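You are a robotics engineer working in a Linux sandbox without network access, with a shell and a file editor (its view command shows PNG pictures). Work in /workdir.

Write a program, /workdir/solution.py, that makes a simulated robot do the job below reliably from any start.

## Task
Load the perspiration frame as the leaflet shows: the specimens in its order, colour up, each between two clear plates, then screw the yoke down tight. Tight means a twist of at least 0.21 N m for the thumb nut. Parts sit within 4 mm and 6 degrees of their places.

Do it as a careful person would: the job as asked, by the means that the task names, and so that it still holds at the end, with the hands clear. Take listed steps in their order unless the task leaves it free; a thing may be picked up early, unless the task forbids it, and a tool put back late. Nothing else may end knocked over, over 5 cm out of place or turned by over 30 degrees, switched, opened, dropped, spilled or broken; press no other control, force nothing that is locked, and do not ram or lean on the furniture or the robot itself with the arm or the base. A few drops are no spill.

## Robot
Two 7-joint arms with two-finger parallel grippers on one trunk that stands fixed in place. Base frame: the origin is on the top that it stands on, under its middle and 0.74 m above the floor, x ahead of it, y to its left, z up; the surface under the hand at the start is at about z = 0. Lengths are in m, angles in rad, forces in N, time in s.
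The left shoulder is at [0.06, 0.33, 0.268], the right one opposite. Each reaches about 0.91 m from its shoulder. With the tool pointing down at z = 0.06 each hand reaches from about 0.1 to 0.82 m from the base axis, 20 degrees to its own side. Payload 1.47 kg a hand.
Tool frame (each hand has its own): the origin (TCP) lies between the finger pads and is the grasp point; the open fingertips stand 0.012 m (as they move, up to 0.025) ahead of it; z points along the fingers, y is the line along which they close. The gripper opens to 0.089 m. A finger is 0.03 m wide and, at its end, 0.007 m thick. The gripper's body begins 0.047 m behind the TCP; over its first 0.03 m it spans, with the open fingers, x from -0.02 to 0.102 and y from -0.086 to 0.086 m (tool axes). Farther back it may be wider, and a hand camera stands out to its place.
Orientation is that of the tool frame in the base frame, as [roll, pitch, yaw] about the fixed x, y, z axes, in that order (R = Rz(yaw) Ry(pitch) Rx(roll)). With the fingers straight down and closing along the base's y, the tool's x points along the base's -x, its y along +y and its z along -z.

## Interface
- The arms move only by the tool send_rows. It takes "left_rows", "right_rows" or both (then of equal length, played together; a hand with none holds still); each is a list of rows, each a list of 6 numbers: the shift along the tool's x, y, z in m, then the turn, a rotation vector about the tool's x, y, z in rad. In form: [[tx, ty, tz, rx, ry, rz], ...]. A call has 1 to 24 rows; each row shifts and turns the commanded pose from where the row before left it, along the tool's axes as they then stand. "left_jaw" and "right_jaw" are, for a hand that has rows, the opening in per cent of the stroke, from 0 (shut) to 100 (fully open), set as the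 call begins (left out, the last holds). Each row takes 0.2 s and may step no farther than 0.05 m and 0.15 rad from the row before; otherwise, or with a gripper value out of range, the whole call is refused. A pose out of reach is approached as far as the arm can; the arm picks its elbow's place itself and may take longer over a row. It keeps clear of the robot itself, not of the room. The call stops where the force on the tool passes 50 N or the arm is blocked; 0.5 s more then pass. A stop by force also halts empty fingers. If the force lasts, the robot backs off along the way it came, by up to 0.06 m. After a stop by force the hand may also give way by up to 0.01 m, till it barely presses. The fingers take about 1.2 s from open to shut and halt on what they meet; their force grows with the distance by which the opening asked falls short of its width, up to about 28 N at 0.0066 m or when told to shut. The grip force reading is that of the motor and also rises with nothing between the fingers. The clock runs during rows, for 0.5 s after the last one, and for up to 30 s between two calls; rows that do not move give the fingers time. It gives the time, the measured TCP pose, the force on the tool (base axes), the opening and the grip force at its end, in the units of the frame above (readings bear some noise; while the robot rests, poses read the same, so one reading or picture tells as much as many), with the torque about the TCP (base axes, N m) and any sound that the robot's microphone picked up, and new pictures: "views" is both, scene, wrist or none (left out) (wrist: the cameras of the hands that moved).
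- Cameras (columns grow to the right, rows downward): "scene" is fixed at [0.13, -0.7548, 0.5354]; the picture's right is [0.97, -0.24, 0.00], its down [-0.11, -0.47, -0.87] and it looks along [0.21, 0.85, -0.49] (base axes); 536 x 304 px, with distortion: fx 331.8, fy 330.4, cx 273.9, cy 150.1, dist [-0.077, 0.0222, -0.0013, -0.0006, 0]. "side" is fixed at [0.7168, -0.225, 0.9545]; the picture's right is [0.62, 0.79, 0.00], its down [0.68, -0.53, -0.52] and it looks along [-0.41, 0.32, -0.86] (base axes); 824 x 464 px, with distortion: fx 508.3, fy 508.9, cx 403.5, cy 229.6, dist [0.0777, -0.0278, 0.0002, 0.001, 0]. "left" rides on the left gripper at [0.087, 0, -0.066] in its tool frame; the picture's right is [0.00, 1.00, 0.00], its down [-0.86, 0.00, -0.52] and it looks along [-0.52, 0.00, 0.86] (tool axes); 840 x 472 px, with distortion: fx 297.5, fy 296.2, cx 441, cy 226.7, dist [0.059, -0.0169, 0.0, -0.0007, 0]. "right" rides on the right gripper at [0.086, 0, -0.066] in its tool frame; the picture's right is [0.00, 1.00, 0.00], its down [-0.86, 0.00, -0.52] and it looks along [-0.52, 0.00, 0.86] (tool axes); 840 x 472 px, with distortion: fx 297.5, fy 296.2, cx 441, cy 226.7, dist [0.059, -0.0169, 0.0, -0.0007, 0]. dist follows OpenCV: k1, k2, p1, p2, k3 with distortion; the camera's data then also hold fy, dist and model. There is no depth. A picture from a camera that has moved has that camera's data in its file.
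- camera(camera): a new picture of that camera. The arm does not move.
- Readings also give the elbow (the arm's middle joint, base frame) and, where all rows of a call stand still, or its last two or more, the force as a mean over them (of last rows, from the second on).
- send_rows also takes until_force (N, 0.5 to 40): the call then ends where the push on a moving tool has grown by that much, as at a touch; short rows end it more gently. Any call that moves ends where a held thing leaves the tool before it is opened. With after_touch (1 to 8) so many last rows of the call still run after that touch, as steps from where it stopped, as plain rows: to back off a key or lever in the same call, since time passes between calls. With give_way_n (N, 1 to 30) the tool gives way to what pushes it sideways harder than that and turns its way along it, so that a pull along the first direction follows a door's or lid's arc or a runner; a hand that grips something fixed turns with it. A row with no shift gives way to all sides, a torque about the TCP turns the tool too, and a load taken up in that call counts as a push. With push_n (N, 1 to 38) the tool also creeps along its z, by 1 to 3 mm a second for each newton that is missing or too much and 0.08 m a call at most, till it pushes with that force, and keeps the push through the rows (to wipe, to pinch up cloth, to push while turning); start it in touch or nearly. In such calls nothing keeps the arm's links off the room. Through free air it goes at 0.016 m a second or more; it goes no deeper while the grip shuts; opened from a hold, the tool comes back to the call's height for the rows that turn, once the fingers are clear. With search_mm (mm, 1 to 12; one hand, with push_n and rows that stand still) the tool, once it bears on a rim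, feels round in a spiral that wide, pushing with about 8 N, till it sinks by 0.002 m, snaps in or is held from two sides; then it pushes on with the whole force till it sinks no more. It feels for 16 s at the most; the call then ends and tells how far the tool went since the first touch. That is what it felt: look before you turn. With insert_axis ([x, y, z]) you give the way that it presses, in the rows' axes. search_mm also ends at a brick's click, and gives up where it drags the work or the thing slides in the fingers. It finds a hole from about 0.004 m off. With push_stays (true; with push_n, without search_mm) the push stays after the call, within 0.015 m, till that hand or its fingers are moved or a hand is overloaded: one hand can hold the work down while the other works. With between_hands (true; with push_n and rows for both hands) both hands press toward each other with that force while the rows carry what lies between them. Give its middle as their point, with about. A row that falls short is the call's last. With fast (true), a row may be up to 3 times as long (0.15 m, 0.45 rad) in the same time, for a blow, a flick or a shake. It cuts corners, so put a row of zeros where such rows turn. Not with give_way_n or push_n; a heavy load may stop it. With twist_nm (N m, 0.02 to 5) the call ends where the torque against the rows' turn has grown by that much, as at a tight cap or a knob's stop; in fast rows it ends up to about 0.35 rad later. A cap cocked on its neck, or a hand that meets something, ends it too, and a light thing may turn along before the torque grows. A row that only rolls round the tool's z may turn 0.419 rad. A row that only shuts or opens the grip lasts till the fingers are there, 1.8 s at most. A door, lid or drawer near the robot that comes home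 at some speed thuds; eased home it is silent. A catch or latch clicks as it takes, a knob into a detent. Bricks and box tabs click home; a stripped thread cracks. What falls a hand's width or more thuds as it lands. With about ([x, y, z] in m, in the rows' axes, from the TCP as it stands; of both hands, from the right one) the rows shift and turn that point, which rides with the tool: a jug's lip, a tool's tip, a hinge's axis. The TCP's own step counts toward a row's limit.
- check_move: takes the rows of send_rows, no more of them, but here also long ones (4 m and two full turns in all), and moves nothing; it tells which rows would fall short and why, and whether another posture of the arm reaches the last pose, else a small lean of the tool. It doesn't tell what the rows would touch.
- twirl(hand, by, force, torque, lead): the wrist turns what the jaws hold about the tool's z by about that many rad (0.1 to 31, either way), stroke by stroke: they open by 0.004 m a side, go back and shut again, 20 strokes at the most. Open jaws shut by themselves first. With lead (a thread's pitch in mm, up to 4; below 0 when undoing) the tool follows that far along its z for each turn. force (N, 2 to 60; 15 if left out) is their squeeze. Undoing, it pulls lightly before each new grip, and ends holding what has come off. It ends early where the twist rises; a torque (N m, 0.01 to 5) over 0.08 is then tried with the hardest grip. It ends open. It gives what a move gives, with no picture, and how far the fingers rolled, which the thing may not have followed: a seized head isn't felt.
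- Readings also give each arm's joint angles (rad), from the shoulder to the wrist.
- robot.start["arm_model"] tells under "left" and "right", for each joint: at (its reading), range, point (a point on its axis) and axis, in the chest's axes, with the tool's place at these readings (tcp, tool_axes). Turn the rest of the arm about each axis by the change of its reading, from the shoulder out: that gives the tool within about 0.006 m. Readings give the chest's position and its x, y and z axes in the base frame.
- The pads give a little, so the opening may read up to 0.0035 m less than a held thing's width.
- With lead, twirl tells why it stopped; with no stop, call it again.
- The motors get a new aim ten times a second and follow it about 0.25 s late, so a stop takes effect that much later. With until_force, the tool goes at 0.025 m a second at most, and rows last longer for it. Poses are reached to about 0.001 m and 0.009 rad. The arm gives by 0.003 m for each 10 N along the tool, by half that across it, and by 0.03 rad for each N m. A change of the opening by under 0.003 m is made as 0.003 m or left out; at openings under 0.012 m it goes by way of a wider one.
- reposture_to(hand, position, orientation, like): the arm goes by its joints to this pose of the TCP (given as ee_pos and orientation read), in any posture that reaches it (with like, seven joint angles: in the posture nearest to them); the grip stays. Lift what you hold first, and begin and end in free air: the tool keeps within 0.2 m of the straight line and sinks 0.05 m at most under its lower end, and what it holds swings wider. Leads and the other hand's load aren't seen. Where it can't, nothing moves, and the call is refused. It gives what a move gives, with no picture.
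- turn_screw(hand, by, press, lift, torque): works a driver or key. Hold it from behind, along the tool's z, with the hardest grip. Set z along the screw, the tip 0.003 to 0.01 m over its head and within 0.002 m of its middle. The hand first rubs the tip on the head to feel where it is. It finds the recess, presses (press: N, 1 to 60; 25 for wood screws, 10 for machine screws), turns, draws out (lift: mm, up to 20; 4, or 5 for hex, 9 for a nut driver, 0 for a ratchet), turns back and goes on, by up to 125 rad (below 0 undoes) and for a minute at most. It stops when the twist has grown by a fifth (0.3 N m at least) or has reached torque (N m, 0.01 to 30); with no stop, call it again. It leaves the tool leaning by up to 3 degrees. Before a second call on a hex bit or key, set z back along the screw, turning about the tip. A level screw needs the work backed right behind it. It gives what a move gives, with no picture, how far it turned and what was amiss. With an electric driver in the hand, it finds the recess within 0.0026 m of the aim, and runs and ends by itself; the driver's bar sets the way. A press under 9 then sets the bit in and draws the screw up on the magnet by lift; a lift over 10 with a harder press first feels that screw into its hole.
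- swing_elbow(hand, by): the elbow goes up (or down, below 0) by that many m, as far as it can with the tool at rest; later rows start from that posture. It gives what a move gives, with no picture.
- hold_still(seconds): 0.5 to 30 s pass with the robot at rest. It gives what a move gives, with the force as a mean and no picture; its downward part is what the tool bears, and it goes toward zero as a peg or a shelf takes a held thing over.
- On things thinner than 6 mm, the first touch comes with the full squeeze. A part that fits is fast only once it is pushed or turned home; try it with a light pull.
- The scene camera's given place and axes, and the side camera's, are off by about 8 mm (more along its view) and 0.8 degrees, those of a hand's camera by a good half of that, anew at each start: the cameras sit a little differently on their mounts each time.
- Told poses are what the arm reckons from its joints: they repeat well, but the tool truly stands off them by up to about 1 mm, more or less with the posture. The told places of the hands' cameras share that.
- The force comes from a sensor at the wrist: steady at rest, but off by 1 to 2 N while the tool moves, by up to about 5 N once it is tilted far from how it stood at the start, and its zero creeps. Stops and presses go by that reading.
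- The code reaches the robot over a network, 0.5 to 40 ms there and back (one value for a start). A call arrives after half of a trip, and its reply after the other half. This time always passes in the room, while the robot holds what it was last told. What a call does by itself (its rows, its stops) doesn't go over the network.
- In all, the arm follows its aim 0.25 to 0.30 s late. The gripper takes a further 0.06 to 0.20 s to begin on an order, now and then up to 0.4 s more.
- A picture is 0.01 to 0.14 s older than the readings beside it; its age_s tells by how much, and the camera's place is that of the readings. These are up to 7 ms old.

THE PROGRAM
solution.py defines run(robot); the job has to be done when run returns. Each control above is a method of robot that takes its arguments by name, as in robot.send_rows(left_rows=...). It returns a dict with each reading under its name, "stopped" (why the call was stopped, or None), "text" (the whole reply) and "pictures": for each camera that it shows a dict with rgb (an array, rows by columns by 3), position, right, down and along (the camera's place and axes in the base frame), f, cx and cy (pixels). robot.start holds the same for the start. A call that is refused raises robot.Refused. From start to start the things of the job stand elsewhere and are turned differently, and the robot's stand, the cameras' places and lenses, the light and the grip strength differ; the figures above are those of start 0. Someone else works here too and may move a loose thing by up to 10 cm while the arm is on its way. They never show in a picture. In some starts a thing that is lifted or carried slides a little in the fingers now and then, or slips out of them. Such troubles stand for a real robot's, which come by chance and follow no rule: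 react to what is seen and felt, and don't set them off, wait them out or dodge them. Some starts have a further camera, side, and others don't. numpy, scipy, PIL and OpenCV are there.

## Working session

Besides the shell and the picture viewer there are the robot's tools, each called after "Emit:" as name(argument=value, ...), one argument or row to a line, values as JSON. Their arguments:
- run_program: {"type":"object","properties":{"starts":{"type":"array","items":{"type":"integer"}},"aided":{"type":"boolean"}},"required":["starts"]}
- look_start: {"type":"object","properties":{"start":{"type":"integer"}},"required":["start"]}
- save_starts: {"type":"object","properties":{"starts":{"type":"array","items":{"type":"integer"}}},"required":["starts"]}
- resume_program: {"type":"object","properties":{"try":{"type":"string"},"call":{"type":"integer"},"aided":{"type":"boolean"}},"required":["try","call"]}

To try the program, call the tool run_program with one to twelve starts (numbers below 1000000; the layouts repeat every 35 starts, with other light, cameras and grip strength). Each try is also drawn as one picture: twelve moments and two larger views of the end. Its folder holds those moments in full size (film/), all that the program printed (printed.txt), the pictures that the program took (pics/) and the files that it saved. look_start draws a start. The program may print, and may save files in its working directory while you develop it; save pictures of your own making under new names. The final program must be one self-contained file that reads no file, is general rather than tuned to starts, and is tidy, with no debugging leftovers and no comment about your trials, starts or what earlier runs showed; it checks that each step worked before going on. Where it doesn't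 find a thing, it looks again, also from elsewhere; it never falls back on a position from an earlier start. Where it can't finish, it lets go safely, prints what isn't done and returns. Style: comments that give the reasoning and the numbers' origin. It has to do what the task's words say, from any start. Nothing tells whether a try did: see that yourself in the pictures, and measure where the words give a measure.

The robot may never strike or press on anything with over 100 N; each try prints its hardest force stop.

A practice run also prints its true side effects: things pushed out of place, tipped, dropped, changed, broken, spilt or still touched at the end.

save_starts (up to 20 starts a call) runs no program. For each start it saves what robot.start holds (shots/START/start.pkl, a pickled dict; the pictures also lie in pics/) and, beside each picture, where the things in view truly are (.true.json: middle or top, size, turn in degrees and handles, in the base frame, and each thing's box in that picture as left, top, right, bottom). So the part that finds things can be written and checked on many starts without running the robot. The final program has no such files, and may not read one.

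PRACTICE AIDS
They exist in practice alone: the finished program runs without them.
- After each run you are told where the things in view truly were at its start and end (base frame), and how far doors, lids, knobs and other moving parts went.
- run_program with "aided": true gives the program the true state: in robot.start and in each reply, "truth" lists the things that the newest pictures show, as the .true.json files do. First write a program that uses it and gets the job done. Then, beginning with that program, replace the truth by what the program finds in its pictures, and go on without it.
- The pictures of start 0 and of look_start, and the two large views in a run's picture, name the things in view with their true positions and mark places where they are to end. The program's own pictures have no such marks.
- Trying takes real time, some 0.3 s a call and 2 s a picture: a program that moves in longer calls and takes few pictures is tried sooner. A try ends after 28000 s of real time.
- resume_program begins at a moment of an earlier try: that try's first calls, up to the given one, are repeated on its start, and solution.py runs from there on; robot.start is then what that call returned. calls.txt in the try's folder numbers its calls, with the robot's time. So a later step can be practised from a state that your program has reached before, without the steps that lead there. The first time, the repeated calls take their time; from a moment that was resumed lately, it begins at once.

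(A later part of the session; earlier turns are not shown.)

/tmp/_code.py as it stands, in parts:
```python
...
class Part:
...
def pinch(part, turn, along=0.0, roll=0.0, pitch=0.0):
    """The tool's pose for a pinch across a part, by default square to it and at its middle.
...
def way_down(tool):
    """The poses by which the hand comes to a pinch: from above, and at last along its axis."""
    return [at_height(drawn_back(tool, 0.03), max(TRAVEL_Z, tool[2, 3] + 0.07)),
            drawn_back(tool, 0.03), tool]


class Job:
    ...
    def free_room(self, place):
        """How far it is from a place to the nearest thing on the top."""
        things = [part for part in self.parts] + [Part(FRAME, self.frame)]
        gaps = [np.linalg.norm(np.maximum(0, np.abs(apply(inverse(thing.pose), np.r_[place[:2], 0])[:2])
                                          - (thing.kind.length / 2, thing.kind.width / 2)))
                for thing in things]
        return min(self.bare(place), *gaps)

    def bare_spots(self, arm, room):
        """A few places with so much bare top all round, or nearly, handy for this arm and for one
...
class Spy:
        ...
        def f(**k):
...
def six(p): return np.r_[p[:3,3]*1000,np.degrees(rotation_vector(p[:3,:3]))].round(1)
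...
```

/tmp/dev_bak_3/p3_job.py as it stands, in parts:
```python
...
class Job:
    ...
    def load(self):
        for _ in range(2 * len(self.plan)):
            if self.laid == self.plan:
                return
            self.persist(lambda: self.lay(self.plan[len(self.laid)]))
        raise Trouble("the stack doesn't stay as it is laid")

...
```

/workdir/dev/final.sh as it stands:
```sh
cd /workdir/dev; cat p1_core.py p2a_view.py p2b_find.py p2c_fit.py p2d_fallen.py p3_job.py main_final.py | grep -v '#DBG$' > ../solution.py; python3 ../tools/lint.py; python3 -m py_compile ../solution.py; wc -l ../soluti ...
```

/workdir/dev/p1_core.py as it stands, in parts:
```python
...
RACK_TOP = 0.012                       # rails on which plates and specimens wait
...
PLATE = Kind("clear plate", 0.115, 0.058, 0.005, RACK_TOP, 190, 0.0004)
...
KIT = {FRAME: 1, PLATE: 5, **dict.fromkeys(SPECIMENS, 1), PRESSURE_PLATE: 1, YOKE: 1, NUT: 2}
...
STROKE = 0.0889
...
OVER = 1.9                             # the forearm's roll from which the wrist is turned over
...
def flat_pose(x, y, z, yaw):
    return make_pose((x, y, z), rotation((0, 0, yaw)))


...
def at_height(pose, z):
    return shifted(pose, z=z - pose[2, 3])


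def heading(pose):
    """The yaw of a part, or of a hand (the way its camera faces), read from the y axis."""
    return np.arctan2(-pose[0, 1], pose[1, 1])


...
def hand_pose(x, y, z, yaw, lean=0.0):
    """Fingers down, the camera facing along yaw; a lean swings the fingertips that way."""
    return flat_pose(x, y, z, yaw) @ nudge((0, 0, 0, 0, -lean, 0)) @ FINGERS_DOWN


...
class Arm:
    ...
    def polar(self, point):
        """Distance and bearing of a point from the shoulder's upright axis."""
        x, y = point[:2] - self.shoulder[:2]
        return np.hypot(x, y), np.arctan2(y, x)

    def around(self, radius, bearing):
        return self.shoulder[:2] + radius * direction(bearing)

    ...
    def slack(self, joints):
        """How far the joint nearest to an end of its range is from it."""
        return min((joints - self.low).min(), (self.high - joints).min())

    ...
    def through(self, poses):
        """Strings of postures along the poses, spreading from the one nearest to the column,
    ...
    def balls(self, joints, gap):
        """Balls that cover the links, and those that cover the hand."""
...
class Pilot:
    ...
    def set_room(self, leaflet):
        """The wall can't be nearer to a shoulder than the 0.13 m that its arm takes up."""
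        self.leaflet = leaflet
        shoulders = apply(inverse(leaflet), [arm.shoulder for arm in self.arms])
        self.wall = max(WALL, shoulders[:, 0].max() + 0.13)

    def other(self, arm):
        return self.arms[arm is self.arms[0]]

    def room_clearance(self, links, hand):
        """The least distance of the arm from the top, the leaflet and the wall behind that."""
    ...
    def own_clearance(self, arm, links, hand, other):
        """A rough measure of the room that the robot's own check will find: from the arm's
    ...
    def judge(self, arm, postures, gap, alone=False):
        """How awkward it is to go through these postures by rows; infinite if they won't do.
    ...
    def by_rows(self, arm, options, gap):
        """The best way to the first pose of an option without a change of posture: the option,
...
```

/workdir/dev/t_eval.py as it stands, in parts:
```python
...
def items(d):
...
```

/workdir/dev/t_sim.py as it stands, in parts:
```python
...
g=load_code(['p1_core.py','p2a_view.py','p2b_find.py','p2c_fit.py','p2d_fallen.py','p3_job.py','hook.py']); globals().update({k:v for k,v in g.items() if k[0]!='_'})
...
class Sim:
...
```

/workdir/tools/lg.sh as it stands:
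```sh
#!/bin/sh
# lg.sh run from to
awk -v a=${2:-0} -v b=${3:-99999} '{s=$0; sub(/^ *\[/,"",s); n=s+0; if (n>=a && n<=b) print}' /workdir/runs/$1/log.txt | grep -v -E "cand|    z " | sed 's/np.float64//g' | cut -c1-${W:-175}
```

Emit:
run_program(
  starts=[50,56,59,61,63,64,67,39,45,57,37,38],
  aided=true,
)

```text
start 50: the program ran to its end; ended at 1260 s after 969 calls; force stops 0; side effects: none; picture: runs/034_start50/film.png
truly, at the start (base frame, m): frame base middle [0.181, 0.148, 0.045], turned 159.0 degrees; acrylic plate middle [0.188, 0.343, 0.015], turned -4.0 degrees; webbing specimen middle [0.184, -0.153, 0.013], turned -20.0 degrees; acrylic plate middle [0.194, 0.433, 0.015], turned -4.0 degrees; webbing specimen middle [0.236, -0.016, 0.013], turned -20.0 degrees; acrylic plate middle [0.2, 0.522, 0.015], turned -4.0 degrees; webbing specimen middle [0.159, -0.221, 0.013], turned -20.0 degrees; acrylic plate middle [0.452, 0.453, 0.015], turned 12.0 degrees; webbing specimen middle [0.21, -0.085, 0.013], turned -20.0 degrees; acrylic plate middle [0.433, 0.541, 0.015], turned 12.0 degrees; pressure plate middle [0.471, 0.365, 0.023], turned 12.0 degrees; yoke bar middle [0.45, 0.065, 0.004], turned -74.0 degrees; thumb nut middle [0.365, -0.221, 0.008], turned 147.0 degrees; thumb nut middle [0.458, 0.239, 0.008], turned -40.0 degrees; leaflet middle [0.646, 0.058, 0.133], turned -92.0 degrees; plate rest middle [0.452, 0.453, 0.006], turned -78.0 degrees
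truly, at the end (base frame, m): frame base middle [0.181, 0.148, 0.045], turned 159.0 degrees; acrylic plate middle [0.188, 0.343, 0.015], turned -4.0 degrees; webbing specimen middle [0.18, 0.148, 0.02], turned -21.0 degrees; acrylic plate middle [0.194, 0.433, 0.015], turned -4.0 degrees; webbing specimen middle [0.18, 0.148, 0.028], turned -21.0 degrees; acrylic plate middle [0.18, 0.148, 0.031], turned 159.0 degrees; webbing specimen middle [0.159, -0.221, 0.013], turned -20.0 degrees; acrylic plate middle [0.18, 0.148, 0.024], turned -21.0 degrees; webbing specimen middle [0.21, -0.085, 0.013], turned -20.0 degrees; acrylic plate middle [0.18, 0.149, 0.017], turned -21.0 degrees; pressure plate middle [0.471, 0.365, 0.023], turned 12.0 degrees; yoke bar middle [0.45, 0.065, 0.004], turned -74.0 degrees; thumb nut middle [0.365, -0.221, 0.008], turned 147.0 degrees; thumb nut middle [0.458, 0.239, 0.008], turned -40.0 degrees; plate rest middle [0.452, 0.453, 0.006], turned -78.0 degrees
the yellow specimen is out of reach; looking again
the yellow specimen is out of reach; looking again
the yellow specimen is out of reach; looking again
the yellow specimen is out of reach; looking again
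the yellow specimen is out of reach; looking again
TROUBLE the yellow specimen is out of reach
real 901

start 56: the program ran to its end; ended at 852 s after 630 calls; force stops 0; side effects: pf plate0 is still touched; picture: runs/034_start56/film.png
truly, at the start (base frame, m): frame base middle [0.239, 0.262, 0.045], turned -72.0 degrees; acrylic plate middle [0.197, 0.446, 0.015], turned -13.0 degrees; webbing specimen middle [0.38, -0.04, 0.013], turned -3.0 degrees; acrylic plate middle [0.217, 0.533, 0.015], turned -13.0 degrees; webbing specimen middle [0.388, 0.106, 0.013], turned -3.0 degrees; acrylic plate middle [0.237, 0.621, 0.015], turned -13.0 degrees; webbing specimen middle [0.375, -0.113, 0.013], turned -3.0 degrees; acrylic plate middle [0.443, 0.497, 0.015], turned -6.0 degrees; webbing specimen middle [0.384, 0.033, 0.013], turned -3.0 degrees; acrylic plate middle [0.452, 0.586, 0.015], turned -6.0 degrees; pressure plate middle [0.433, 0.407, 0.023], turned -6.0 degrees; yoke bar middle [0.367, 0.258, 0.004], turned 92.0 degrees; thumb nut middle [0.484, 0.195, 0.008], turned -31.0 degrees; thumb nut middle [0.541, -0.103, 0.008], turned 80.0 degrees; plate rest middle [0.443, 0.497, 0.006], turned -96.0 degrees; plate rest middle [0.382, -0.004, 0.006], turned -93.0 degrees
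truly, at the end (base frame, m): frame base middle [0.239, 0.262, 0.045], turned -72.0 degrees; acrylic plate middle [0.198, 0.446, 0.122], turned -13.0 degrees; webbing specimen middle [0.24, 0.262, 0.02], turned -72.0 degrees; acrylic plate middle [0.24, 0.263, 0.038], turned -72.0 degrees; webbing specimen middle [0.24, 0.262, 0.027], turned -72.0 degrees; acrylic plate middle [0.24, 0.263, 0.031], turned 108.0 degrees; webbing specimen middle [0.24, 0.263, 0.035], turned 108.0 degrees; acrylic plate middle [0.24, 0.263, 0.024], turned -73.0 degrees; webbing specimen middle [0.241, 0.262, 0.042], turned -73.0 degrees; acrylic plate middle [0.24, 0.263, 0.017], turned -72.0 degrees; pressure plate middle [0.433, 0.407, 0.023], turned -6.0 degrees; yoke bar middle [0.367, 0.258, 0.004], turned 92.0 degrees; thumb nut middle [0.484, 0.195, 0.008], turned -31.0 degrees; thumb nut middle [0.541, -0.103, 0.008], turned 80.0 degrees; plate rest middle [0.217, 0.533, 0.006], turned -103.0 degrees; plate rest middle [0.443, 0.497, 0.006], turned -96.0 degrees
the clear plate has slipped out of the fingers; looking again
the left hand finds no way there; looking again
the left hand finds no way there; looking again
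the left hand finds no way there; looking again
the left hand finds no way there; looking again
the left hand finds no way there; looking again
TROUBLE the left hand finds no way there
real 671
The left hand stays where it is: the left hand finds no way there

start 59: the program ran to its end; ended at 1703 s after 1423 calls; force stops 0; side effects: none; picture: runs/034_start59/film.png
truly, at the start (base frame, m): frame base middle [0.207, -0.19, 0.045], turned 176.0 degrees; acrylic plate middle [0.154, -0.024, 0.015], turned -9.0 degrees; webbing specimen middle [0.258, -0.482, 0.013], turned -21.0 degrees; acrylic plate middle [0.168, 0.064, 0.015], turned -9.0 degrees; webbing specimen middle [0.309, -0.346, 0.013], turned -21.0 degrees; acrylic plate middle [0.182, 0.153, 0.015], turned -9.0 degrees; webbing specimen middle [0.232, -0.551, 0.013], turned -21.0 degrees; acrylic plate middle [0.459, 0.083, 0.015], turned 3.0 degrees; webbing specimen middle [0.283, -0.414, 0.013], turned -21.0 degrees; acrylic plate middle [0.454, 0.173, 0.015], turned 3.0 degrees; pressure plate middle [0.455, -0.023, 0.023], turned 61.0 degrees; yoke bar middle [0.408, -0.237, 0.004], turned -94.0 degrees; thumb nut middle [0.442, -0.376, 0.008], turned -89.0 degrees; thumb nut middle [0.41, -0.531, 0.008], turned -4.0 degrees; plate rest middle [0.459, 0.083, 0.006], turned -87.0 degrees; leaflet middle [0.644, -0.191, 0.133], turned -91.0 degrees
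truly, at the end (base frame, m): frame base middle [0.207, -0.19, 0.045], turned 176.0 degrees; acrylic plate middle [0.205, -0.19, 0.031], turned -4.0 degrees; webbing specimen middle [0.206, -0.191, 0.02], turned -3.0 degrees; acrylic plate middle [0.206, -0.19, 0.039], turned -4.0 degrees; webbing specimen middle [0.207, -0.19, 0.028], turned -4.0 degrees; acrylic plate middle [0.206, -0.19, 0.046], turned -4.0 degrees; webbing specimen middle [0.206, -0.189, 0.035], turned -4.0 degrees; acrylic plate middle [0.205, -0.191, 0.017], turned -4.0 degrees; webbing specimen middle [0.206, -0.187, 0.043], turned -4.0 degrees; acrylic plate middle [0.206, -0.19, 0.024], turned -4.0 degrees; pressure plate middle [0.205, -0.19, 0.06], turned -4.0 degrees; yoke bar middle [0.207, -0.19, 0.075], turned 176.0 degrees; thumb nut middle [0.269, -0.194, 0.088], turned -76.0 degrees; thumb nut middle [0.144, -0.185, 0.094], turned -67.0 degrees; plate rest middle [0.168, 0.064, 0.006], turned -99.0 degrees; plate rest middle [0.27, -0.449, 0.006], turned -111.0 degrees
the red specimen has slipped out of the fingers; looking again
the left hand falls short; looking again
the left hand falls short; looking again
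the left hand falls short; looking again
the frame is not to be seen; looking again
the frame is not to be seen; looking again
TROUBLE the frame is not to be seen
real 1398

start 61: the program ran to its end; ended at 590 s after 597 calls; force stops 0; side effects: pf plate4 is still touched; picture: runs/034_start61/film.png
truly, at the start (base frame, m): frame base middle [0.222, 0.264, 0.045], turned 145.0 degrees; acrylic plate middle [0.095, 0.454, 0.015], turned -24.0 degrees; webbing specimen middle [0.184, -0.059, 0.013], turned -13.0 degrees; acrylic plate middle [0.132, 0.536, 0.015], turned -24.0 degrees; webbing specimen middle [0.217, 0.084, 0.013], turned -13.0 degrees; acrylic plate middle [0.169, 0.618, 0.015], turned -24.0 degrees; webbing specimen middle [0.167, -0.13, 0.013], turned -13.0 degrees; acrylic plate middle [0.423, 0.498, 0.015], turned -4.0 degrees; webbing specimen middle [0.201, 0.013, 0.013], turned -13.0 degrees; acrylic plate middle [0.429, 0.588, 0.015], turned -4.0 degrees; pressure plate middle [0.397, 0.407, 0.023], turned 5.0 degrees; yoke bar middle [0.382, -0.034, 0.004], turned -172.0 degrees; thumb nut middle [0.373, 0.168, 0.008], turned -136.0 degrees; thumb nut middle [0.413, -0.161, 0.008], turned 140.0 degrees; leaflet middle [0.606, 0.13, 0.133], turned -90.0 degrees; plate rest middle [0.423, 0.498, 0.006], turned -94.0 degrees
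truly, at the end (base frame, m): frame base middle [0.222, 0.264, 0.045], turned 145.0 degrees; acrylic plate middle [0.095, 0.454, 0.015], turned -24.0 degrees; webbing specimen middle [0.184, -0.059, 0.013], turned -13.0 degrees; acrylic plate middle [0.132, 0.536, 0.015], turned -24.0 degrees; webbing specimen middle [0.217, 0.084, 0.013], turned -13.0 degrees; acrylic plate middle [0.169, 0.618, 0.015], turned -24.0 degrees; webbing specimen middle [0.167, -0.13, 0.013], turned -13.0 degrees; acrylic plate middle [0.423, 0.498, 0.015], turned -4.0 degrees; webbing specimen middle [0.201, 0.013, 0.013], turned -13.0 degrees; acrylic plate middle [0.426, -0.243, 0.121], turned -61.0 degrees; pressure plate middle [0.397, 0.407, 0.023], turned 5.0 degrees; yoke bar middle [0.382, -0.034, 0.004], turned -172.0 degrees; thumb nut middle [0.373, 0.168, 0.008], turned -136.0 degrees; thumb nut middle [0.413, -0.161, 0.008], turned 140.0 degrees; plate rest middle [0.192, -0.024, 0.006], turned -103.0 degrees; plate rest middle [0.423, 0.498, 0.006], turned -94.0 degrees
the right hand finds no way there; looking again
the right hand finds no way there; looking again
the frame is not to be seen; looking again
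the frame is not to be seen; looking again
the right hand finds no way there; looking again
TROUBLE the right hand finds no way there
real 610
The right hand stays where it is: the right hand falls short

start 63: the program ran to its end; ended at 1513 s after 810 calls; force stops 0; side effects: none; picture: runs/034_start63/film.png
truly, at the start (base frame, m): frame base middle [0.171, 0.157, 0.045], turned -173.0 degrees; acrylic plate middle [0.296, 0.314, 0.015], turned 6.0 degrees; webbing specimen middle [0.274, -0.159, 0.013], turned 13.0 degrees; acrylic plate middle [0.287, 0.403, 0.015], turned 6.0 degrees; webbing specimen middle [0.241, -0.017, 0.013], turned 13.0 degrees; acrylic plate middle [0.278, 0.493, 0.015], turned 6.0 degrees; webbing specimen middle [0.29, -0.23, 0.013], turned 13.0 degrees; acrylic plate middle [0.448, 0.424, 0.015], turned 0.0 degrees; webbing specimen middle [0.257, -0.088, 0.013], turned 13.0 degrees; acrylic plate middle [0.449, 0.514, 0.015], turned 0.0 degrees; pressure plate middle [0.441, 0.322, 0.023], turned 30.0 degrees; yoke bar middle [0.428, 0.116, 0.004], turned -53.0 degrees; thumb nut middle [0.401, -0.109, 0.008], turned 146.0 degrees; thumb nut middle [0.472, -0.066, 0.008], turned 31.0 degrees; leaflet middle [0.66, 0.023, 0.133], turned -90.0 degrees; plate rest middle [0.448, 0.424, 0.006], turned -90.0 degrees
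truly, at the end (base frame, m): frame base middle [0.171, 0.157, 0.045], turned -173.0 degrees; acrylic plate middle [0.172, 0.158, 0.016], turned 7.0 degrees; webbing specimen middle [0.171, 0.158, 0.02], turned 6.0 degrees; acrylic plate middle [0.172, 0.157, 0.046], turned 7.0 degrees; webbing specimen middle [0.171, 0.156, 0.028], turned 6.0 degrees; acrylic plate middle [0.171, 0.157, 0.039], turned 7.0 degrees; webbing specimen middle [0.171, 0.157, 0.035], turned -174.0 degrees; acrylic plate middle [0.171, 0.157, 0.031], turned 7.0 degrees; webbing specimen middle [0.17, 0.157, 0.042], turned -174.0 degrees; acrylic plate middle [0.172, 0.156, 0.024], turned 7.0 degrees; pressure plate middle [0.172, 0.157, 0.059], turned 7.0 degrees; yoke bar middle [0.171, 0.156, 0.074], turned 7.0 degrees; thumb nut middle [0.109, 0.149, 0.086], turned -19.0 degrees; thumb nut middle [0.233, 0.164, 0.086], turned -150.0 degrees
DONE
real 1069

start 64: the program ran to its end; ended at 880 s after 614 calls; force stops 0; side effects: none; picture: runs/034_start64/film.png
truly, at the start (base frame, m): frame base middle [0.186, 0.191, 0.045], turned 121.0 degrees; acrylic plate middle [0.287, 0.392, 0.015], turned 1.0 degrees; webbing specimen middle [0.246, -0.118, 0.013], turned -5.0 degrees; acrylic plate middle [0.285, 0.482, 0.015], turned 1.0 degrees; webbing specimen middle [0.257, 0.028, 0.013], turned -5.0 degrees; acrylic plate middle [0.283, 0.572, 0.015], turned 1.0 degrees; webbing specimen middle [0.24, -0.19, 0.013], turned -5.0 degrees; acrylic plate middle [0.433, 0.439, 0.015], turned 7.0 degrees; webbing specimen middle [0.252, -0.045, 0.013], turned -5.0 degrees; acrylic plate middle [0.423, 0.529, 0.015], turned 7.0 degrees; pressure plate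 middle [0.444, 0.35, 0.023], turned 7.0 degrees; yoke bar middle [0.111, -0.12, 0.004], turned -59.0 degrees; thumb nut middle [0.384, 0.106, 0.008], turned 106.0 degrees; thumb nut middle [0.466, 0.138, 0.008], turned -130.0 degrees; plate rest middle [0.433, 0.439, 0.006], turned -83.0 degrees; plate rest middle [0.285, 0.482, 0.006], turned -89.0 degrees
truly, at the end (base frame, m): frame base middle [0.186, 0.191, 0.045], turned 121.0 degrees; acrylic plate middle [0.287, 0.392, 0.015], turned 1.0 degrees; webbing specimen middle [0.185, 0.191, 0.02], turned 121.0 degrees; acrylic plate middle [0.285, 0.482, 0.015], turned 1.0 degrees; webbing specimen middle [0.186, 0.191, 0.028], turned -59.0 degrees; acrylic plate middle [0.229, -0.021, 0.017], turned 129.0 degrees; webbing specimen middle [0.24, -0.19, 0.013], turned -5.0 degrees; acrylic plate middle [0.186, 0.191, 0.024], turned -59.0 degrees; webbing specimen middle [0.248, -0.045, 0.013], turned -2.0 degrees; acrylic plate middle [0.187, 0.192, 0.017], turned -59.0 degrees; pressure plate middle [0.444, 0.35, 0.023], turned 7.0 degrees; yoke bar middle [0.111, -0.12, 0.004], turned -59.0 degrees; thumb nut middle [0.384, 0.106, 0.008], turned 106.0 degrees; thumb nut middle [0.466, 0.138, 0.008], turned -130.0 degrees; plate rest middle [0.285, 0.482, 0.006], turned -89.0 degrees; plate rest middle [0.433, 0.439, 0.006], turned -83.0 degrees
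the clear plate has slipped out of the fingers; looking again
the clear plate has slipped out of the fingers; looking again
the right hand finds no way there; looking again
the clear plate has slipped out of the fingers; looking again
the right hand finds no way there; looking again
the right hand falls short; looking again
the right hand finds no way there; looking again
TROUBLE the clear plate has slipped out of the fingers
real 709

start 67: the program ran to its end; ended at 2417 s after 1843 calls; force stops 0; side effects: none; picture: runs/034_start67/film.png
truly, at the start (base frame, m): frame base middle [0.24, -0.21, 0.045], turned 155.0 degrees; acrylic plate middle [0.215, 0.003, 0.015], turned 23.0 degrees; webbing specimen middle [0.218, -0.541, 0.013], turned -8.0 degrees; acrylic plate middle [0.18, 0.086, 0.015], turned 23.0 degrees; webbing specimen middle [0.239, -0.396, 0.013], turned -8.0 degrees; acrylic plate middle [0.145, 0.169, 0.015], turned 23.0 degrees; webbing specimen middle [0.208, -0.613, 0.013], turned -8.0 degrees; acrylic plate middle [0.466, 0.106, 0.015], turned 13.0 degrees; webbing specimen middle [0.229, -0.468, 0.013], turned -8.0 degrees; acrylic plate middle [0.446, 0.193, 0.015], turned 13.0 degrees; pressure plate middle [0.487, 0.018, 0.023], turned 13.0 degrees; yoke bar middle [0.444, -0.401, 0.004], turned -56.0 degrees; thumb nut middle [0.528, -0.564, 0.008], turned -26.0 degrees; thumb nut middle [0.47, -0.26, 0.008], turned -145.0 degrees; plate rest middle [0.224, -0.505, 0.006], turned -98.0 degrees; plate rest middle [0.18, 0.086, 0.006], turned -67.0 degrees
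truly, at the end (base frame, m): frame base middle [0.24, -0.209, 0.045], turned 155.0 degrees; acrylic plate middle [0.24, -0.21, 0.031], turned -25.0 degrees; webbing specimen middle [0.241, -0.21, 0.02], turned -25.0 degrees; acrylic plate middle [0.241, -0.209, 0.039], turned -25.0 degrees; webbing specimen middle [0.241, -0.211, 0.028], turned -25.0 degrees; acrylic plate middle [0.241, -0.209, 0.046], turned -25.0 degrees; webbing specimen middle [0.241, -0.209, 0.035], turned -25.0 degrees; acrylic plate middle [0.24, -0.21, 0.017], turned -25.0 degrees; webbing specimen middle [0.241, -0.208, 0.043], turned -25.0 degrees; acrylic plate middle [0.241, -0.21, 0.024], turned -25.0 degrees; pressure plate middle [0.24, -0.209, 0.06], turned -25.0 degrees; yoke bar middle [0.241, -0.209, 0.075], turned -25.0 degrees; thumb nut middle [0.297, -0.236, 0.087], turned 36.0 degrees; thumb nut middle [0.184, -0.183, 0.088], turned 55.0 degrees; plate rest middle [0.224, -0.505, 0.006], turned -98.0 degrees
the red specimen has slipped out of the fingers; looking again
the clear plate has slipped out of the fingers; looking again
the clear plate has slipped out of the fingers; looking again
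the thumb nut has slipped out of the fingers; looking again
the left hand falls short; looking again
the thumb nut has slipped out of the fingers; looking again
the nut doesn't go onto its stud; looking again
a nut isn't found on its stud; looking again
a nut isn't found on its stud; looking again
a nut isn't found on its stud; looking again
TROUBLE a nut isn't found on its stud
real 1865

start 39: the program crashed; ended at 134 s after 83 calls; force stops 0; side effects: none; picture: runs/034_start39/film.png
truly, at the start (base frame, m): frame base middle [0.525, -0.111, 0.045], turned 104.0 degrees; acrylic plate middle [0.372, -0.099, 0.015], turned 109.0 degrees; webbing specimen middle [0.818, -0.094, 0.013], turned 108.0 degrees; acrylic plate middle [0.287, -0.128, 0.015], turned 109.0 degrees; webbing specimen middle [0.679, -0.138, 0.013], turned 108.0 degrees; acrylic plate middle [0.202, -0.157, 0.015], turned 109.0 degrees; webbing specimen middle [0.887, -0.071, 0.013], turned 108.0 degrees; acrylic plate middle [0.263, 0.129, 0.015], turned 90.0 degrees; webbing specimen middle [0.748, -0.116, 0.013], turned 108.0 degrees; acrylic plate middle [0.173, 0.13, 0.015], turned 90.0 degrees; pressure plate middle [0.353, 0.129, 0.023], turned 90.0 degrees; yoke bar middle [0.542, 0.041, 0.004], turned -163.0 degrees; thumb nut middle [0.723, 0.037, 0.008], turned -1.0 degrees; thumb nut middle [0.637, 0.123, 0.008], turned 28.0 degrees; plate rest middle [0.287, -0.128, 0.006], turned 19.0 degrees; plate rest middle [0.263, 0.129, 0.006], turned 0.0 degrees
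truly, at the end (base frame, m): frame base middle [0.525, -0.111, 0.045], turned 104.0 degrees; acrylic plate middle [0.372, -0.099, 0.015], turned 109.0 degrees; webbing specimen middle [0.818, -0.094, 0.013], turned 108.0 degrees; acrylic plate middle [0.524, -0.111, 0.017], turned 104.0 degrees; webbing specimen middle [0.679, -0.138, 0.013], turned 108.0 degrees; acrylic plate middle [0.202, -0.157, 0.015], turned 109.0 degrees; webbing specimen middle [0.887, -0.071, 0.013], turned 108.0 degrees; acrylic plate middle [0.263, 0.129, 0.015], turned 90.0 degrees; webbing specimen middle [0.748, -0.116, 0.013], turned 108.0 degrees; acrylic plate middle [0.173, 0.13, 0.015], turned 90.0 degrees; pressure plate middle [0.353, 0.129, 0.023], turned 90.0 degrees; yoke bar middle [0.542, 0.041, 0.004], turned -163.0 degrees; thumb nut middle [0.723, 0.037, 0.008], turned -1.0 degrees; thumb nut middle [0.637, 0.123, 0.008], turned 28.0 degrees; plate rest middle [0.287, -0.128, 0.006], turned 19.0 degrees; plate rest middle [0.783, -0.105, 0.006], turned 18.0 degrees
~~~~~~~~~~^^^^^^^^^^^^^^^^^^^^^^^^^^^^^^^^^^^^^^^^^^^^
        self.strain(arm, part.place) for arm in self.pilot.arms)))
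        ^^^^^^^^^^^^^^^^^^^^^^^^^^^^^^^^^^^^^^^^^^^^^^^^^^^^^^^^^^
  File "solution.py", line 1923, in draw_near
    self.set_aside(self.fetch(other.kind))
                   ~~~~~~~~~~^^^^^^^^^^^^
  File "solution.py", line 1780, in fetch
    self.draw_near(min(self.known(kind), key=lambda part: min(
    ~~~~~~~~~~~~~~^^^^^^^^^^^^^^^^^^^^^^^^^^^^^^^^^^^^^^^^^^^^
        self.strain(arm, part.place) for arm in self.pilot.arms)))
        ^^^^^^^^^^^^^^^^^^^^^^^^^^^^^^^^^^^^^^^^^^^^^^^^^^^^^^^^^^
  File "solution.py", line 1923, in draw_near
    self.set_aside(self.fetch(other.kind))
                   ~~~~~~~~~~^^^^^^^^^^^^
  File "solution.py", line 1778, in fetch
    arm, part, hold = self.approach(kind, tries)
                      ~~~~~~~~~~~~~^^^^^^^^^^^^^
  File "solution.py", line 1716, in approach
    if self.pilot.in_reach(arm, picks, gap):
       ~~~~~~~~~~~~~~~~~~~^^^^^^^^^^^^^^^^^
  File "solution.py", line 583, in in_reach
    return any(self.judge(arm, postures, gap, alone=True) < RISKY
               for poses in options for postures in arm.through(poses))
  File "solution.py", line 584, in <genexpr>
    for poses in options for postures in arm.through(poses))
                                         ~~~~~~~~~~~^^^^^^^
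  File "solution.py", line 320, in through
    for joints in self.postures(poses[first]):
                  ~~~~~~~~~~~~~^^^^^^^^^^^^^^
  File "solution.py", line 308, in postures
    joints = self.solve(pose, seed, rounds=30, locked=4)
  File "solution.py", line 270, in solve
    0.3 * rotation_vector(pose[:3, :3] @ tool[:3, :3].T)]
          ~~~~~~~~~~~~~~~^^^^^^^^^^^^^^^^^^^^^^^^^^^^^^^
  File "solution.py", line 86, in rotation_vector
    return Rotation.from_matrix(matrix).as_rotvec()
           ~~~~~~~~~~~~~~~~~~~~^^^^^^^^
  File "scipy/spatial/transform/_rotation.pyx", line 1140, in scipy.spatial.transform._rotation.Rotation.from_matrix
    t, result_t = _commonType(a)
                  ~~~~~~~~~~~^^^
    if isComplexType(type_):
       ~~~~~~~~~~~~~^^^^^^^
RecursionError: maximum recursion depth exceeded

start 45: the program ran to its end; ended at 5448 s after 1931 calls; force stops 0; side effects: none; picture: runs/034_start45/film.png
truly, at the start (base frame, m): frame base middle [0.458, -0.153, 0.045], turned -7.0 degrees; acrylic plate middle [0.284, -0.118, 0.015], turned 79.0 degrees; webbing specimen middle [0.761, -0.065, 0.013], turned 90.0 degrees; acrylic plate middle [0.195, -0.101, 0.015], turned 79.0 degrees; webbing specimen middle [0.615, -0.065, 0.013], turned 90.0 degrees; acrylic plate middle [0.107, -0.085, 0.015], turned 79.0 degrees; webbing specimen middle [0.834, -0.065, 0.013], turned 90.0 degrees; acrylic plate middle [0.204, 0.119, 0.015], turned 92.0 degrees; webbing specimen middle [0.688, -0.065, 0.013], turned 90.0 degrees; acrylic plate middle [0.114, 0.117, 0.015], turned 92.0 degrees; pressure plate middle [0.312, 0.111, 0.023], turned 73.0 degrees; yoke bar middle [0.477, 0.079, 0.004], turned -166.0 degrees; thumb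 nut middle [0.676, 0.124, 0.008], turned 117.0 degrees; thumb nut middle [0.606, -0.203, 0.008], turned -19.0 degrees; plate rest middle [0.195, -0.101, 0.006], turned -11.0 degrees; leaflet middle [0.578, 0.299, 0.133], turned -1.0 degrees
truly, at the end (base frame, m): frame base middle [0.453, -0.155, 0.045], turned -12.0 degrees; acrylic plate middle [0.453, -0.154, 0.039], turned 168.0 degrees; webbing specimen middle [0.453, -0.155, 0.02], turned 168.0 degrees; acrylic plate middle [0.453, -0.155, 0.016], turned -12.0 degrees; webbing specimen middle [0.453, -0.155, 0.028], turned 168.0 degrees; acrylic plate middle [0.453, -0.154, 0.031], turned 168.0 degrees; webbing specimen middle [0.452, -0.154, 0.035], turned 167.0 degrees; acrylic plate middle [0.452, -0.155, 0.024], turned -12.0 degrees; webbing specimen middle [0.454, -0.155, 0.042], turned 168.0 degrees; acrylic plate middle [0.452, -0.154, 0.046], turned -13.0 degrees; pressure plate middle [0.452, -0.154, 0.059], turned -12.0 degrees; yoke bar middle [0.454, -0.155, 0.074], turned 168.0 degrees; thumb nut middle [0.392, -0.141, 0.086], turned 146.0 degrees; thumb nut middle [0.514, -0.168, 0.086], turned -171.0 degrees; leaflet middle [0.578, 0.299, 0.133], turned -1.0 degrees
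the nuts don't come tight; looking again
the nuts don't come tight; looking again
the nuts don't come tight; looking again
the nuts don't come tight; looking again
the nuts don't come tight; looking again
TROUBLE the nuts don't come tight
real 3714

start 57: the program ran to its end; ended at 1508 s after 736 calls; force stops 0; side effects: none; picture: runs/034_start57/film.png
truly, at the start (base frame, m): frame base middle [0.434, -0.002, 0.045], turned 3.0 degrees; acrylic plate middle [0.598, 0.173, 0.015], turned -88.0 degrees; webbing specimen middle [0.144, 0.15, 0.013], turned -65.0 degrees; acrylic plate middle [0.688, 0.176, 0.015], turned -88.0 degrees; webbing specimen middle [0.276, 0.213, 0.013], turned -65.0 degrees; acrylic plate middle [0.777, 0.18, 0.015], turned -88.0 degrees; webbing specimen middle [0.079, 0.118, 0.013], turned -65.0 degrees; acrylic plate middle [0.712, -0.112, 0.015], turned -100.0 degrees; webbing specimen middle [0.21, 0.181, 0.013], turned -65.0 degrees; acrylic plate middle [0.8, -0.127, 0.015], turned -100.0 degrees; pressure plate middle [0.623, -0.097, 0.023], turned -100.0 degrees; yoke bar middle [0.368, -0.132, 0.004], turned 23.0 degrees; thumb nut middle [0.211, -0.064, 0.008], turned 78.0 degrees; thumb nut middle [0.476, 0.115, 0.008], turned 47.0 degrees; leaflet middle [0.382, -0.306, 0.133], turned -178.0 degrees; plate rest middle [0.177, 0.165, 0.006], turned -155.0 degrees
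truly, at the end (base frame, m): frame base middle [0.433, -0.001, 0.045], turned 3.0 degrees; acrylic plate middle [0.433, -0.002, 0.016], turned -177.0 degrees; webbing specimen middle [0.434, -0.001, 0.02], turned 3.0 degrees; acrylic plate middle [0.433, -0.002, 0.031], turned -177.0 degrees; webbing specimen middle [0.433, -0.002, 0.028], turned 3.0 degrees; acrylic plate middle [0.434, -0.002, 0.039], turned -177.0 degrees; webbing specimen middle [0.433, -0.001, 0.035], turned -177.0 degrees; acrylic plate middle [0.433, -0.001, 0.024], turned 3.0 degrees; webbing specimen middle [0.433, -0.002, 0.042], turned 3.0 degrees; acrylic plate middle [0.433, -0.001, 0.046], turned 2.0 degrees; pressure plate middle [0.433, -0.002, 0.06], turned 3.0 degrees; yoke bar middle [0.433, -0.001, 0.074], turned 2.0 degrees; thumb nut middle [0.371, -0.004, 0.086], turned -167.0 degrees; thumb nut middle [0.496, 0.001, 0.086], turned 142.0 degrees; leaflet middle [0.382, -0.306, 0.133], turned -178.0 degrees
the right hand finds no way there; looking again
DONE
real 1146

start 37: the program ran to its end; ended at 528 s after 378 calls; force stops 0; side effects: pf plate1 is still touched; picture: runs/034_start37/film.png
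truly, at the start (base frame, m): frame base middle [0.18, 0.108, 0.045], turned 54.0 degrees; acrylic plate middle [0.204, 0.298, 0.015], turned 2.0 degrees; webbing specimen middle [0.247, -0.205, 0.013], turned -12.0 degrees; acrylic plate middle [0.201, 0.388, 0.015], turned 2.0 degrees; webbing specimen middle [0.277, -0.062, 0.013], turned -12.0 degrees; acrylic plate middle [0.199, 0.478, 0.015], turned 2.0 degrees; webbing specimen middle [0.232, -0.277, 0.013], turned -12.0 degrees; acrylic plate middle [0.461, 0.376, 0.015], turned -3.0 degrees; webbing specimen middle [0.262, -0.134, 0.013], turned -12.0 degrees; acrylic plate middle [0.466, 0.466, 0.015], turned -3.0 degrees; pressure plate middle [0.456, 0.286, 0.023], turned -3.0 degrees; yoke bar middle [0.438, -0.199, 0.004], turned 151.0 degrees; thumb nut middle [0.361, 0.175, 0.008], turned 137.0 degrees; thumb nut middle [0.452, 0.083, 0.008], turned -11.0 degrees; leaflet middle [0.653, 0.062, 0.133], turned -87.0 degrees; plate rest middle [0.254, -0.17, 0.006], turned -102.0 degrees
truly, at the end (base frame, m): frame base middle [0.18, 0.108, 0.045], turned 54.0 degrees; acrylic plate middle [0.204, 0.298, 0.015], turned 2.0 degrees; webbing specimen middle [0.18, 0.108, 0.02], turned 54.0 degrees; acrylic plate middle [0.201, 0.388, 0.123], turned 2.0 degrees; webbing specimen middle [0.181, 0.108, 0.027], turned 54.0 degrees; acrylic plate middle [0.179, 0.107, 0.031], turned -126.0 degrees; webbing specimen middle [0.18, 0.107, 0.035], turned 54.0 degrees; acrylic plate middle [0.18, 0.108, 0.024], turned 54.0 degrees; webbing specimen middle [0.262, -0.134, 0.013], turned -12.0 degrees; acrylic plate middle [0.18, 0.107, 0.017], turned 54.0 degrees; pressure plate middle [0.456, 0.286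, 0.023], turned -3.0 degrees; yoke bar middle [0.438, -0.199, 0.004], turned 151.0 degrees; thumb nut middle [0.361, 0.175, 0.008], turned 137.0 degrees; thumb nut middle [0.452, 0.083, 0.008], turned -11.0 degrees; plate rest middle [0.201, 0.388, 0.006], turned -88.0 degrees; plate rest middle [0.461, 0.376, 0.006], turned -93.0 degrees
the left hand finds no way there; looking again
the left hand finds no way there; looking again
the left hand finds no way there; looking again
the left hand finds no way there; looking again
the left hand finds no way there; looking again
TROUBLE the left hand finds no way there
real 442
The left hand stays where it is: the left hand finds no way there

start 38: the program ran to its end; ended at 1375 s after 731 calls; force stops 0; side effects: none; picture: runs/034_start38/film.png
truly, at the start (base frame, m): frame base middle [0.28, -0.232, 0.045], turned -180.0 degrees; acrylic plate middle [0.178, -0.001, 0.015], turned -5.0 degrees; webbing specimen middle [0.251, -0.529, 0.013], turned 15.0 degrees; acrylic plate middle [0.185, 0.089, 0.015], turned -5.0 degrees; webbing specimen middle [0.214, -0.388, 0.013], turned 15.0 degrees; acrylic plate middle [0.193, 0.178, 0.015], turned -5.0 degrees; webbing specimen middle [0.269, -0.6, 0.013], turned 15.0 degrees; acrylic plate middle [0.44, 0.122, 0.015], turned -9.0 degrees; webbing specimen middle [0.233, -0.458, 0.013], turned 15.0 degrees; acrylic plate middle [0.454, 0.211, 0.015], turned -9.0 degrees; pressure plate middle [0.426, 0.034, 0.023], turned -9.0 degrees; yoke bar middle [0.447, -0.242, 0.004], turned 100.0 degrees; thumb nut middle [0.403, -0.491, 0.008], turned -144.0 degrees; thumb nut middle [0.23, -0.089, 0.008], turned -85.0 degrees; plate rest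 middle [0.185, 0.089, 0.006], turned -95.0 degrees; plate rest middle [0.44, 0.122, 0.006], turned -99.0 degrees
truly, at the end (base frame, m): frame base middle [0.28, -0.232, 0.045], turned -179.0 degrees; acrylic plate middle [0.281, -0.233, 0.024], turned 1.0 degrees; webbing specimen middle [0.282, -0.234, 0.02], turned -179.0 degrees; acrylic plate middle [0.281, -0.233, 0.016], turned 1.0 degrees; webbing specimen middle [0.282, -0.234, 0.028], turned -179.0 degrees; acrylic plate middle [0.281, -0.233, 0.046], turned 1.0 degrees; webbing specimen middle [0.281, -0.232, 0.035], turned -179.0 degrees; acrylic plate middle [0.281, -0.232, 0.031], turned 1.0 degrees; webbing specimen middle [0.281, -0.233, 0.042], turned -179.0 degrees; acrylic plate middle [0.281, -0.233, 0.039], turned 1.0 degrees; pressure plate middle [0.281, -0.232, 0.06], turned 1.0 degrees; yoke bar middle [0.28, -0.232, 0.074], turned -179.0 degrees; thumb nut middle [0.343, -0.232, 0.086], turned 4.0 degrees; thumb nut middle [0.218, -0.233, 0.086], turned 47.0 degrees; plate rest middle [0.242, -0.494, 0.006], turned -75.0 degrees
DONE
real 993
```

```bash
cd /workdir
for s in 37 56; do echo == $s; W=150 tools/lg.sh 034_start$s | tail -22 | head -16; done; tail -12 runs/034_start37/trace.txt | cut -c1-170
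```

```text
== 37
[336] LAY clear plate
  [340] check:  7: the arm would meet the other arm; short by 0.034 m and 0.07 rad; no cle
[340]   reposture right [ 0.84 -0.79  0.41  2.63  0.3   1.27  1.04] inf 0.6
  [346] check:  6: the arm would meet the other arm; short by 0.046 m and 0.0 rad; no clea
  [347] check:  6: the arm would meet the other arm; short by 0.046 m and 0.0 rad; no clea
[347]   reposture right [ 1.34 -0.72  0.    2.65  0.    1.22  1.34] inf 0.6
  [350] check:  6: the arm would meet the other arm; short by 0.048 m and 0.0 rad; no clea
  [351] check:  6: the arm would meet the other arm; short by 0.048 m and 0.0 rad; no clea
[351]   reposture right [ 1.85 -0.79 -0.41  2.63 -0.3   1.27  1.64] inf 1.4
  [353] reposture right [ 1.85 -0.79 -0.41  2.63 -0.3   1.27  1.64] [1.763, -0.771, -0.346, 2.639, -0.251, 1.251, 1.59]
  [354] check:  6: the arm would meet the other arm; short by 0.048 m and 0.0 rad; no clea
  [355] check:  6: the arm would meet the other arm; short by 0.048 m and 0.0 rad; no clea
[358]   reposture left [-1.72 -0.42  1.04  2.23 -2.75 -1.16  2.26] inf 2.0
[366]   size clear plate 0.9 [-6.5  0.2  1.3 -0.2  0.1  1.6] | true [ 1.3 -0.3] foot -1.3 yaw 0.4 tilt 0
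[368]   size clear plate 0.9 [-0.1  0.4  1.2 -0.3  0.  -0. ] | true [ 1.4 -0.7] foot -1.2 yaw 0.4 tilt 0
[370]   low False [-0.3 -0.5  1.  -0.1 -0.2 -0.1]
== 56
[572]   inspect 0.88 [ 0.1 -0.  -1.5  0.   0.   0.1] | true [ 0.4 -0.6] foot 1.1 yaw 0.2 tilt 0
[572] LAY green specimen
[575]   size green specimen 1.0 [-0.4 -1.1 -0.   0.  -0.2  0.5] | true [-0.  -0.1] foot 0.0 yaw 0.2 tilt 0
[577]   size green specimen 0.98 [ 0.8 -0.2 -0.2 -0.1  0.2  0.1] | true [-0.9  0.1] foot 0.2 yaw 0.1 tilt 0
[579]   low False [-0.   0.3 -0.  -0.1  0.  -0.2]
[584]   aim 0.9 [ 0.2 -0.1 -0.2 -0.  -0.  -0. ] 0.9 [ 0.3 -0.1 -0.3 -0.  -0.1 -0. ] | true [-0.3  0.3] foot -0.3 yaw 0.4 tilt 0
[584]   frame 0.98 [-0.5 -0.3 -0.2 -0.2] | true [0.4 1. ] foot -0.5 yaw 0.5 tilt 0
[598]   lowered [-0.  -0.2  0.1 -0.  -0.  -0.4]
[601]   laid | true [-0.2 -0.9] foot -0.7 yaw -0.5 tilt 0
[602]   frame 0.93 [ 0.1 -0.  -0.7  0.2] | true [0.3 1. ] foot 0.3 yaw 0.3 tilt 0
[602]   inspect 0.85 [-0.4 -0.8 -0.8  0.   0.  -0.1] | true [ 0.  -0.1] foot 0.8 yaw -0.6 tilt 0
[602] LAY clear plate
[607]   reposture left [ 0.66 -0.42 -1.03  2.23  2.75 -1.16 -0.37] inf 2.0
[616]   size clear plate 0.88 [ 0.6 -7.6 -0.1  0.3  0.4 -1.2] | true [0.3 0.2] foot 0.1 yaw -0.5 tilt 0
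[618]   size clear plate 0.85 [ 0.1 -0.   0.6 -0.   0.1 -0.1] | true [0.2 0.2] foot -0.6 yaw -0.4 tilt 0
[620]   low False [ 0.1  0.1 -0.2  0.   0.   0.4]
365 send l 10 {'left_jaw': 80.98987626546682} t498.0 [206.9 388.3 140. ] [-0.3 -0.5  0.1] gap 72.0 [-1.39 -0.63  0.67  2.77 -2.68 -0.95  2.04] 
367 send l 5 {} t500.0 [199.9 388.1  62.5] [-0.2  0.  -0.4] gap 72.0 [-1.39 -0.36  0.76  2.87 -2.68 -0.59  2.12] 
369 send l 3 {} t501.2 [199.2 388.1  57.7] [ 0.  -0.2  0.1] gap 72.0 [-1.41 -0.34  0.8   2.87 -2.69 -0.56  2.14] 
370 send l 10 {'until_force': 3.5} t503.7 [199.3 389.1  31.7] [-0.4 -0.2  0.1] gap 72.0 [-1.46 -0.18  0.9   2.86 -2.8  -0.42  2.29] 
371 send l 1 {'left_jaw': 56.24288688510611} t505.6 [199.2 389.   32.2] [-0.5  0.  -0.1] gap 58.0 [-1.43 -0.19  0.86  2.87 -2.78 -0.42  2.25] 
372 send l 5 {} t507.1 [198.7 388.1 140.9] [-0.1 -0.4 -0.4] gap 58.0 [-1.29 -0.62  0.58  2.78 -2.74 -0.94  2.13] 
373 send l 4 {} t511.0 [198.7 388.1 140.8] [-0.3 -0.4 -0.6] gap 58.0 [-1.29 -0.62  0.58  2.78 -2.74 -0.94  2.13] 
374 send l 4 {} t514.6 [198.7 388.1 140.8] [-0.2 -0.5 -0.5] gap 58.0 [-1.29 -0.62  0.58  2.78 -2.74 -0.94  2.13] 
375 send l 4 {} t517.8 [198.7 388.1 140.8] [-0.3 -0.6 -0.6] gap 58.0 [-1.29 -0.62  0.58  2.78 -2.74 -0.94  2.13] 
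376 send l 4 {} t521.1 [198.7 388.1 140.8] [-0.3 -0.5 -0.6] gap 58.0 [-1.29 -0.62  0.58  2.78 -2.74 -0.94  2.13] 
377 send l 4 {} t524.6 [198.7 388.1 140.8] [-0.3 -0.4 -0.4] gap 58.0 [-1.29 -0.62  0.58  2.78 -2.74 -0.94  2.13] 
378 send l 4 {} t528.2 [198.7 388.1 140.8] [-0.2 -0.5 -0.5] gap 58.0 [-1.29 -0.62  0.58  2.78 -2.74 -0.94  2.13] 
```

```bash
cd /workdir; cat > dev/t_state.py <<'E'
"""Offline: a job restored from a run's dump, on the kinematic sim."""
import sys; sys.path.insert(0,'/workdir/dev')
from t_sim import *
import t_sim
def state(run,key=None):
    A=pickle.load(open(f'/workdir/runs/{run}/states.pkl','rb')); keys=[k for k in A if k!='bare']; key=keys[-1] if key is None else key
    S=dict(A[key],bare=A['bare'])
    r=Sim.__new__(Sim); r.start=S['start']; r.rd=dict(S['start']); r.arms={c:Arm(r,r.rd,c) for c in('left','right')}; r.rd.update(S['readings'])
    r.n=key; r.troubles=0; r.truth=S['truth']; r.held={}
    g['SPY']=r; job=Job(r); K={k.name:k for k in KIT}
    job.pilot.arms[0].readings.update(S['readings'])
    job.wanted={K[k]:v for k,v in S['wanted'].items()}; job.parts=[Part(K[k],*x) for k,*x in S['parts']]
    job.laid=[K[k] for k in S['laid']]; job.plan=[K[k] for k in S['plan']]
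    room=S['bare'].astype(float); job.bare=lambda p: room[tuple(np.rint((p[:2]-(0.4,0))/.005+170).astype(int).clip(0,340)[::-1])]
    for a,l in zip(job.pilot.arms,S['loads']): a.load=K.get(l); a.target=a.pose
    vars(job).update(S['attrs']); job.pilot.set_room(S['leaflet'])
    for a,x in zip(job.pilot.arms,S['arms']): a.mount,a.calibrated,a.cast,a.shade,a.grip,a.span=x
    g['say']=lambda *a: print(' '.join(map(str,a))[:170])
    print(run,key,keys[-8:]); return job
E
cat > /tmp/d.py <<'E'
import sys; sys.path.insert(0,'/workdir/dev')
from t_state import *
for run in ('034_start37','034_start56'):
    job=state(run); P=job.pilot; arm=P.arms[0]
    print(arm.joints,P.arms[1].joints,six(P.arms[1].pose)[:3],arm.load and arm.load.name)
    print([np.round(arm.polar(s),2).tolist() for s in job.bare_spots(arm,.09)])
    o=np.vstack(P.other(arm).balls(P.other(arm).joints,STROKE)); l,h=arm.balls(arm.joints,arm.gap)
    print('own',P.own_clearance(arm,l,h,o),'room',P.room_clearance(l,h),'slack',arm.slack(arm.joints))
    for r in (.2,.245,.29,.33):
        row=''
        for b in np.arange(-.6,1.5,.3):
            tools=[hand_pose(*arm.around(r,b),0.02,heading(arm.pose)+t) for t in (0,1.3,-1.3)]
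            i,route,w=P.by_rows(arm,[[at_height(t,.16),t] for t in tools],.058)
            row+=' %5.1f/%.2f'%(w,job.free_room(np.r_[arm.around(r,b),0]))
        print(r,row)
E
OMP_NUM_THREADS=1 python3 /tmp/d.py
```

```text
034_start37 377 [23, 81, 113, 156, 187, 306, 336, 377]
[-1.29 -0.62  0.58  2.78 -2.74 -0.94  2.13] [ 1.05 -0.54 -1.75  1.65 -0.53  1.41  1.9 ] [ 345.9 -776.6  280.8] clear plate
[[0.29, 0.36], [0.31, 1.14], [0.34, 0.66]]
own 0.012866591739823019 room 0.24534991546733492 slack 0.3163300000000002
0.2    2.0/0.02   2.0/0.00   2.0/0.00  52.4/0.00   inf/0.01   inf/0.00   inf/0.00   inf/0.06
0.245    2.4/0.02   2.0/0.03  52.0/0.04  53.8/0.04   inf/0.01   inf/0.01   inf/0.03   inf/0.08
0.29    3.3/0.04  52.0/0.05  52.0/0.05   inf/0.07   inf/0.05   inf/0.03   inf/0.07   inf/0.12
0.33   52.0/0.02  52.0/0.03  52.0/0.01   inf/0.03   inf/0.08   inf/0.07   inf/0.11   inf/0.09
034_start56 629 [300, 372, 404, 473, 504, 572, 602, 629]
[ 0.44 -0.6  -0.8   2.7   2.62 -0.95 -0.16] [-0.61  0.2  -0.44  1.67  0.09  1.3   2.29] [ 346.6 -776.7  279.9] clear plate
[[0.27, -1.14], [0.31, -0.9]]
own 0.05453872736509224 room 0.24489788669983403 slack 0.43633000000000033
0.2    inf/0.00   inf/0.00  52.0/0.00   2.0/0.03   2.0/0.00   2.0/0.00   2.0/0.02   2.0/0.08
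0.245    inf/0.00   inf/0.01  52.0/0.04  52.0/0.06   2.2/0.02   3.3/0.00   2.0/0.01   2.8/0.08
0.29    inf/0.02   inf/0.02  52.0/0.01  52.0/0.03  52.2/0.04   3.6/0.00  52.0/0.01   2.9/0.09
0.33    inf/0.01 102.0/0.00  52.0/0.01  52.0/0.00  52.7/0.05  52.0/0.00  52.0/0.00  52.0/0.09
```

```bash
cd /workdir; cat > /tmp/d.py <<'E'
import sys; sys.path.insert(0,'/workdir/dev')
from t_state import *
job=state('034_start37'); P=job.pilot; arm=P.arms[0]; arm.load=None
print(arm.low,arm.high)
for r in (.11,.13,.15,.17,.19,.21):
    row=''
    for rel in (0,30,60,90):
        b=.4; part=Part(PLATE,flat_pose(*arm.around(r,b),RACK_TOP,b+np.radians(rel))); res='   --      '
        for lean in (0,.15,.3,.45,.6,.75):
            c=[]
            for turn,sg in ((0,1),(np.pi,-1)):
                t=pinch(part,turn,0,0,sg*lean)
                if lean: assert t[2,0]>0   # camera on top
                for q in arm.through(way_down(t)):
                    if abs(q[0][4])<OVER: c.append((P.judge(arm,q,.072,alone=True),turn))
            if c and min(c)[0]<2.5: res=' %.2f:%.1f(%d)'%(lean,min(c)[0],min(c)[1]); break
        row+=res
    print(r,row)
E
OMP_NUM_THREADS=1 python3 /tmp/d.py
```

```text
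034_start37 377 [23, 81, 113, 156, 187, 306, 336, 377]
[-3.05 -2.02 -3.05 -0.05 -3.05 -1.66 -3.05] [3.05 2.06 3.05 3.16 3.05 3.11 3.05]
0.11  0.60:1.5(0) 0.60:1.4(0) 0.75:1.6(0)   --      
0.13  0.45:1.7(0) 0.45:1.3(0) 0.60:1.0(0)   --      
0.15  0.30:2.1(0) 0.30:1.7(0) 0.45:1.4(0) 0.60:1.5(0)
0.17  0.15:2.3(0) 0.30:1.0(0) 0.30:1.8(0) 0.60:1.0(0)
0.19  0.15:1.3(0) 0.15:1.7(0) 0.15:2.5(0) 0.45:1.3(0)
0.21  0.00:1.8(3) 0.00:1.8(3) 0.00:1.8(0) 0.00:1.8(0)
```

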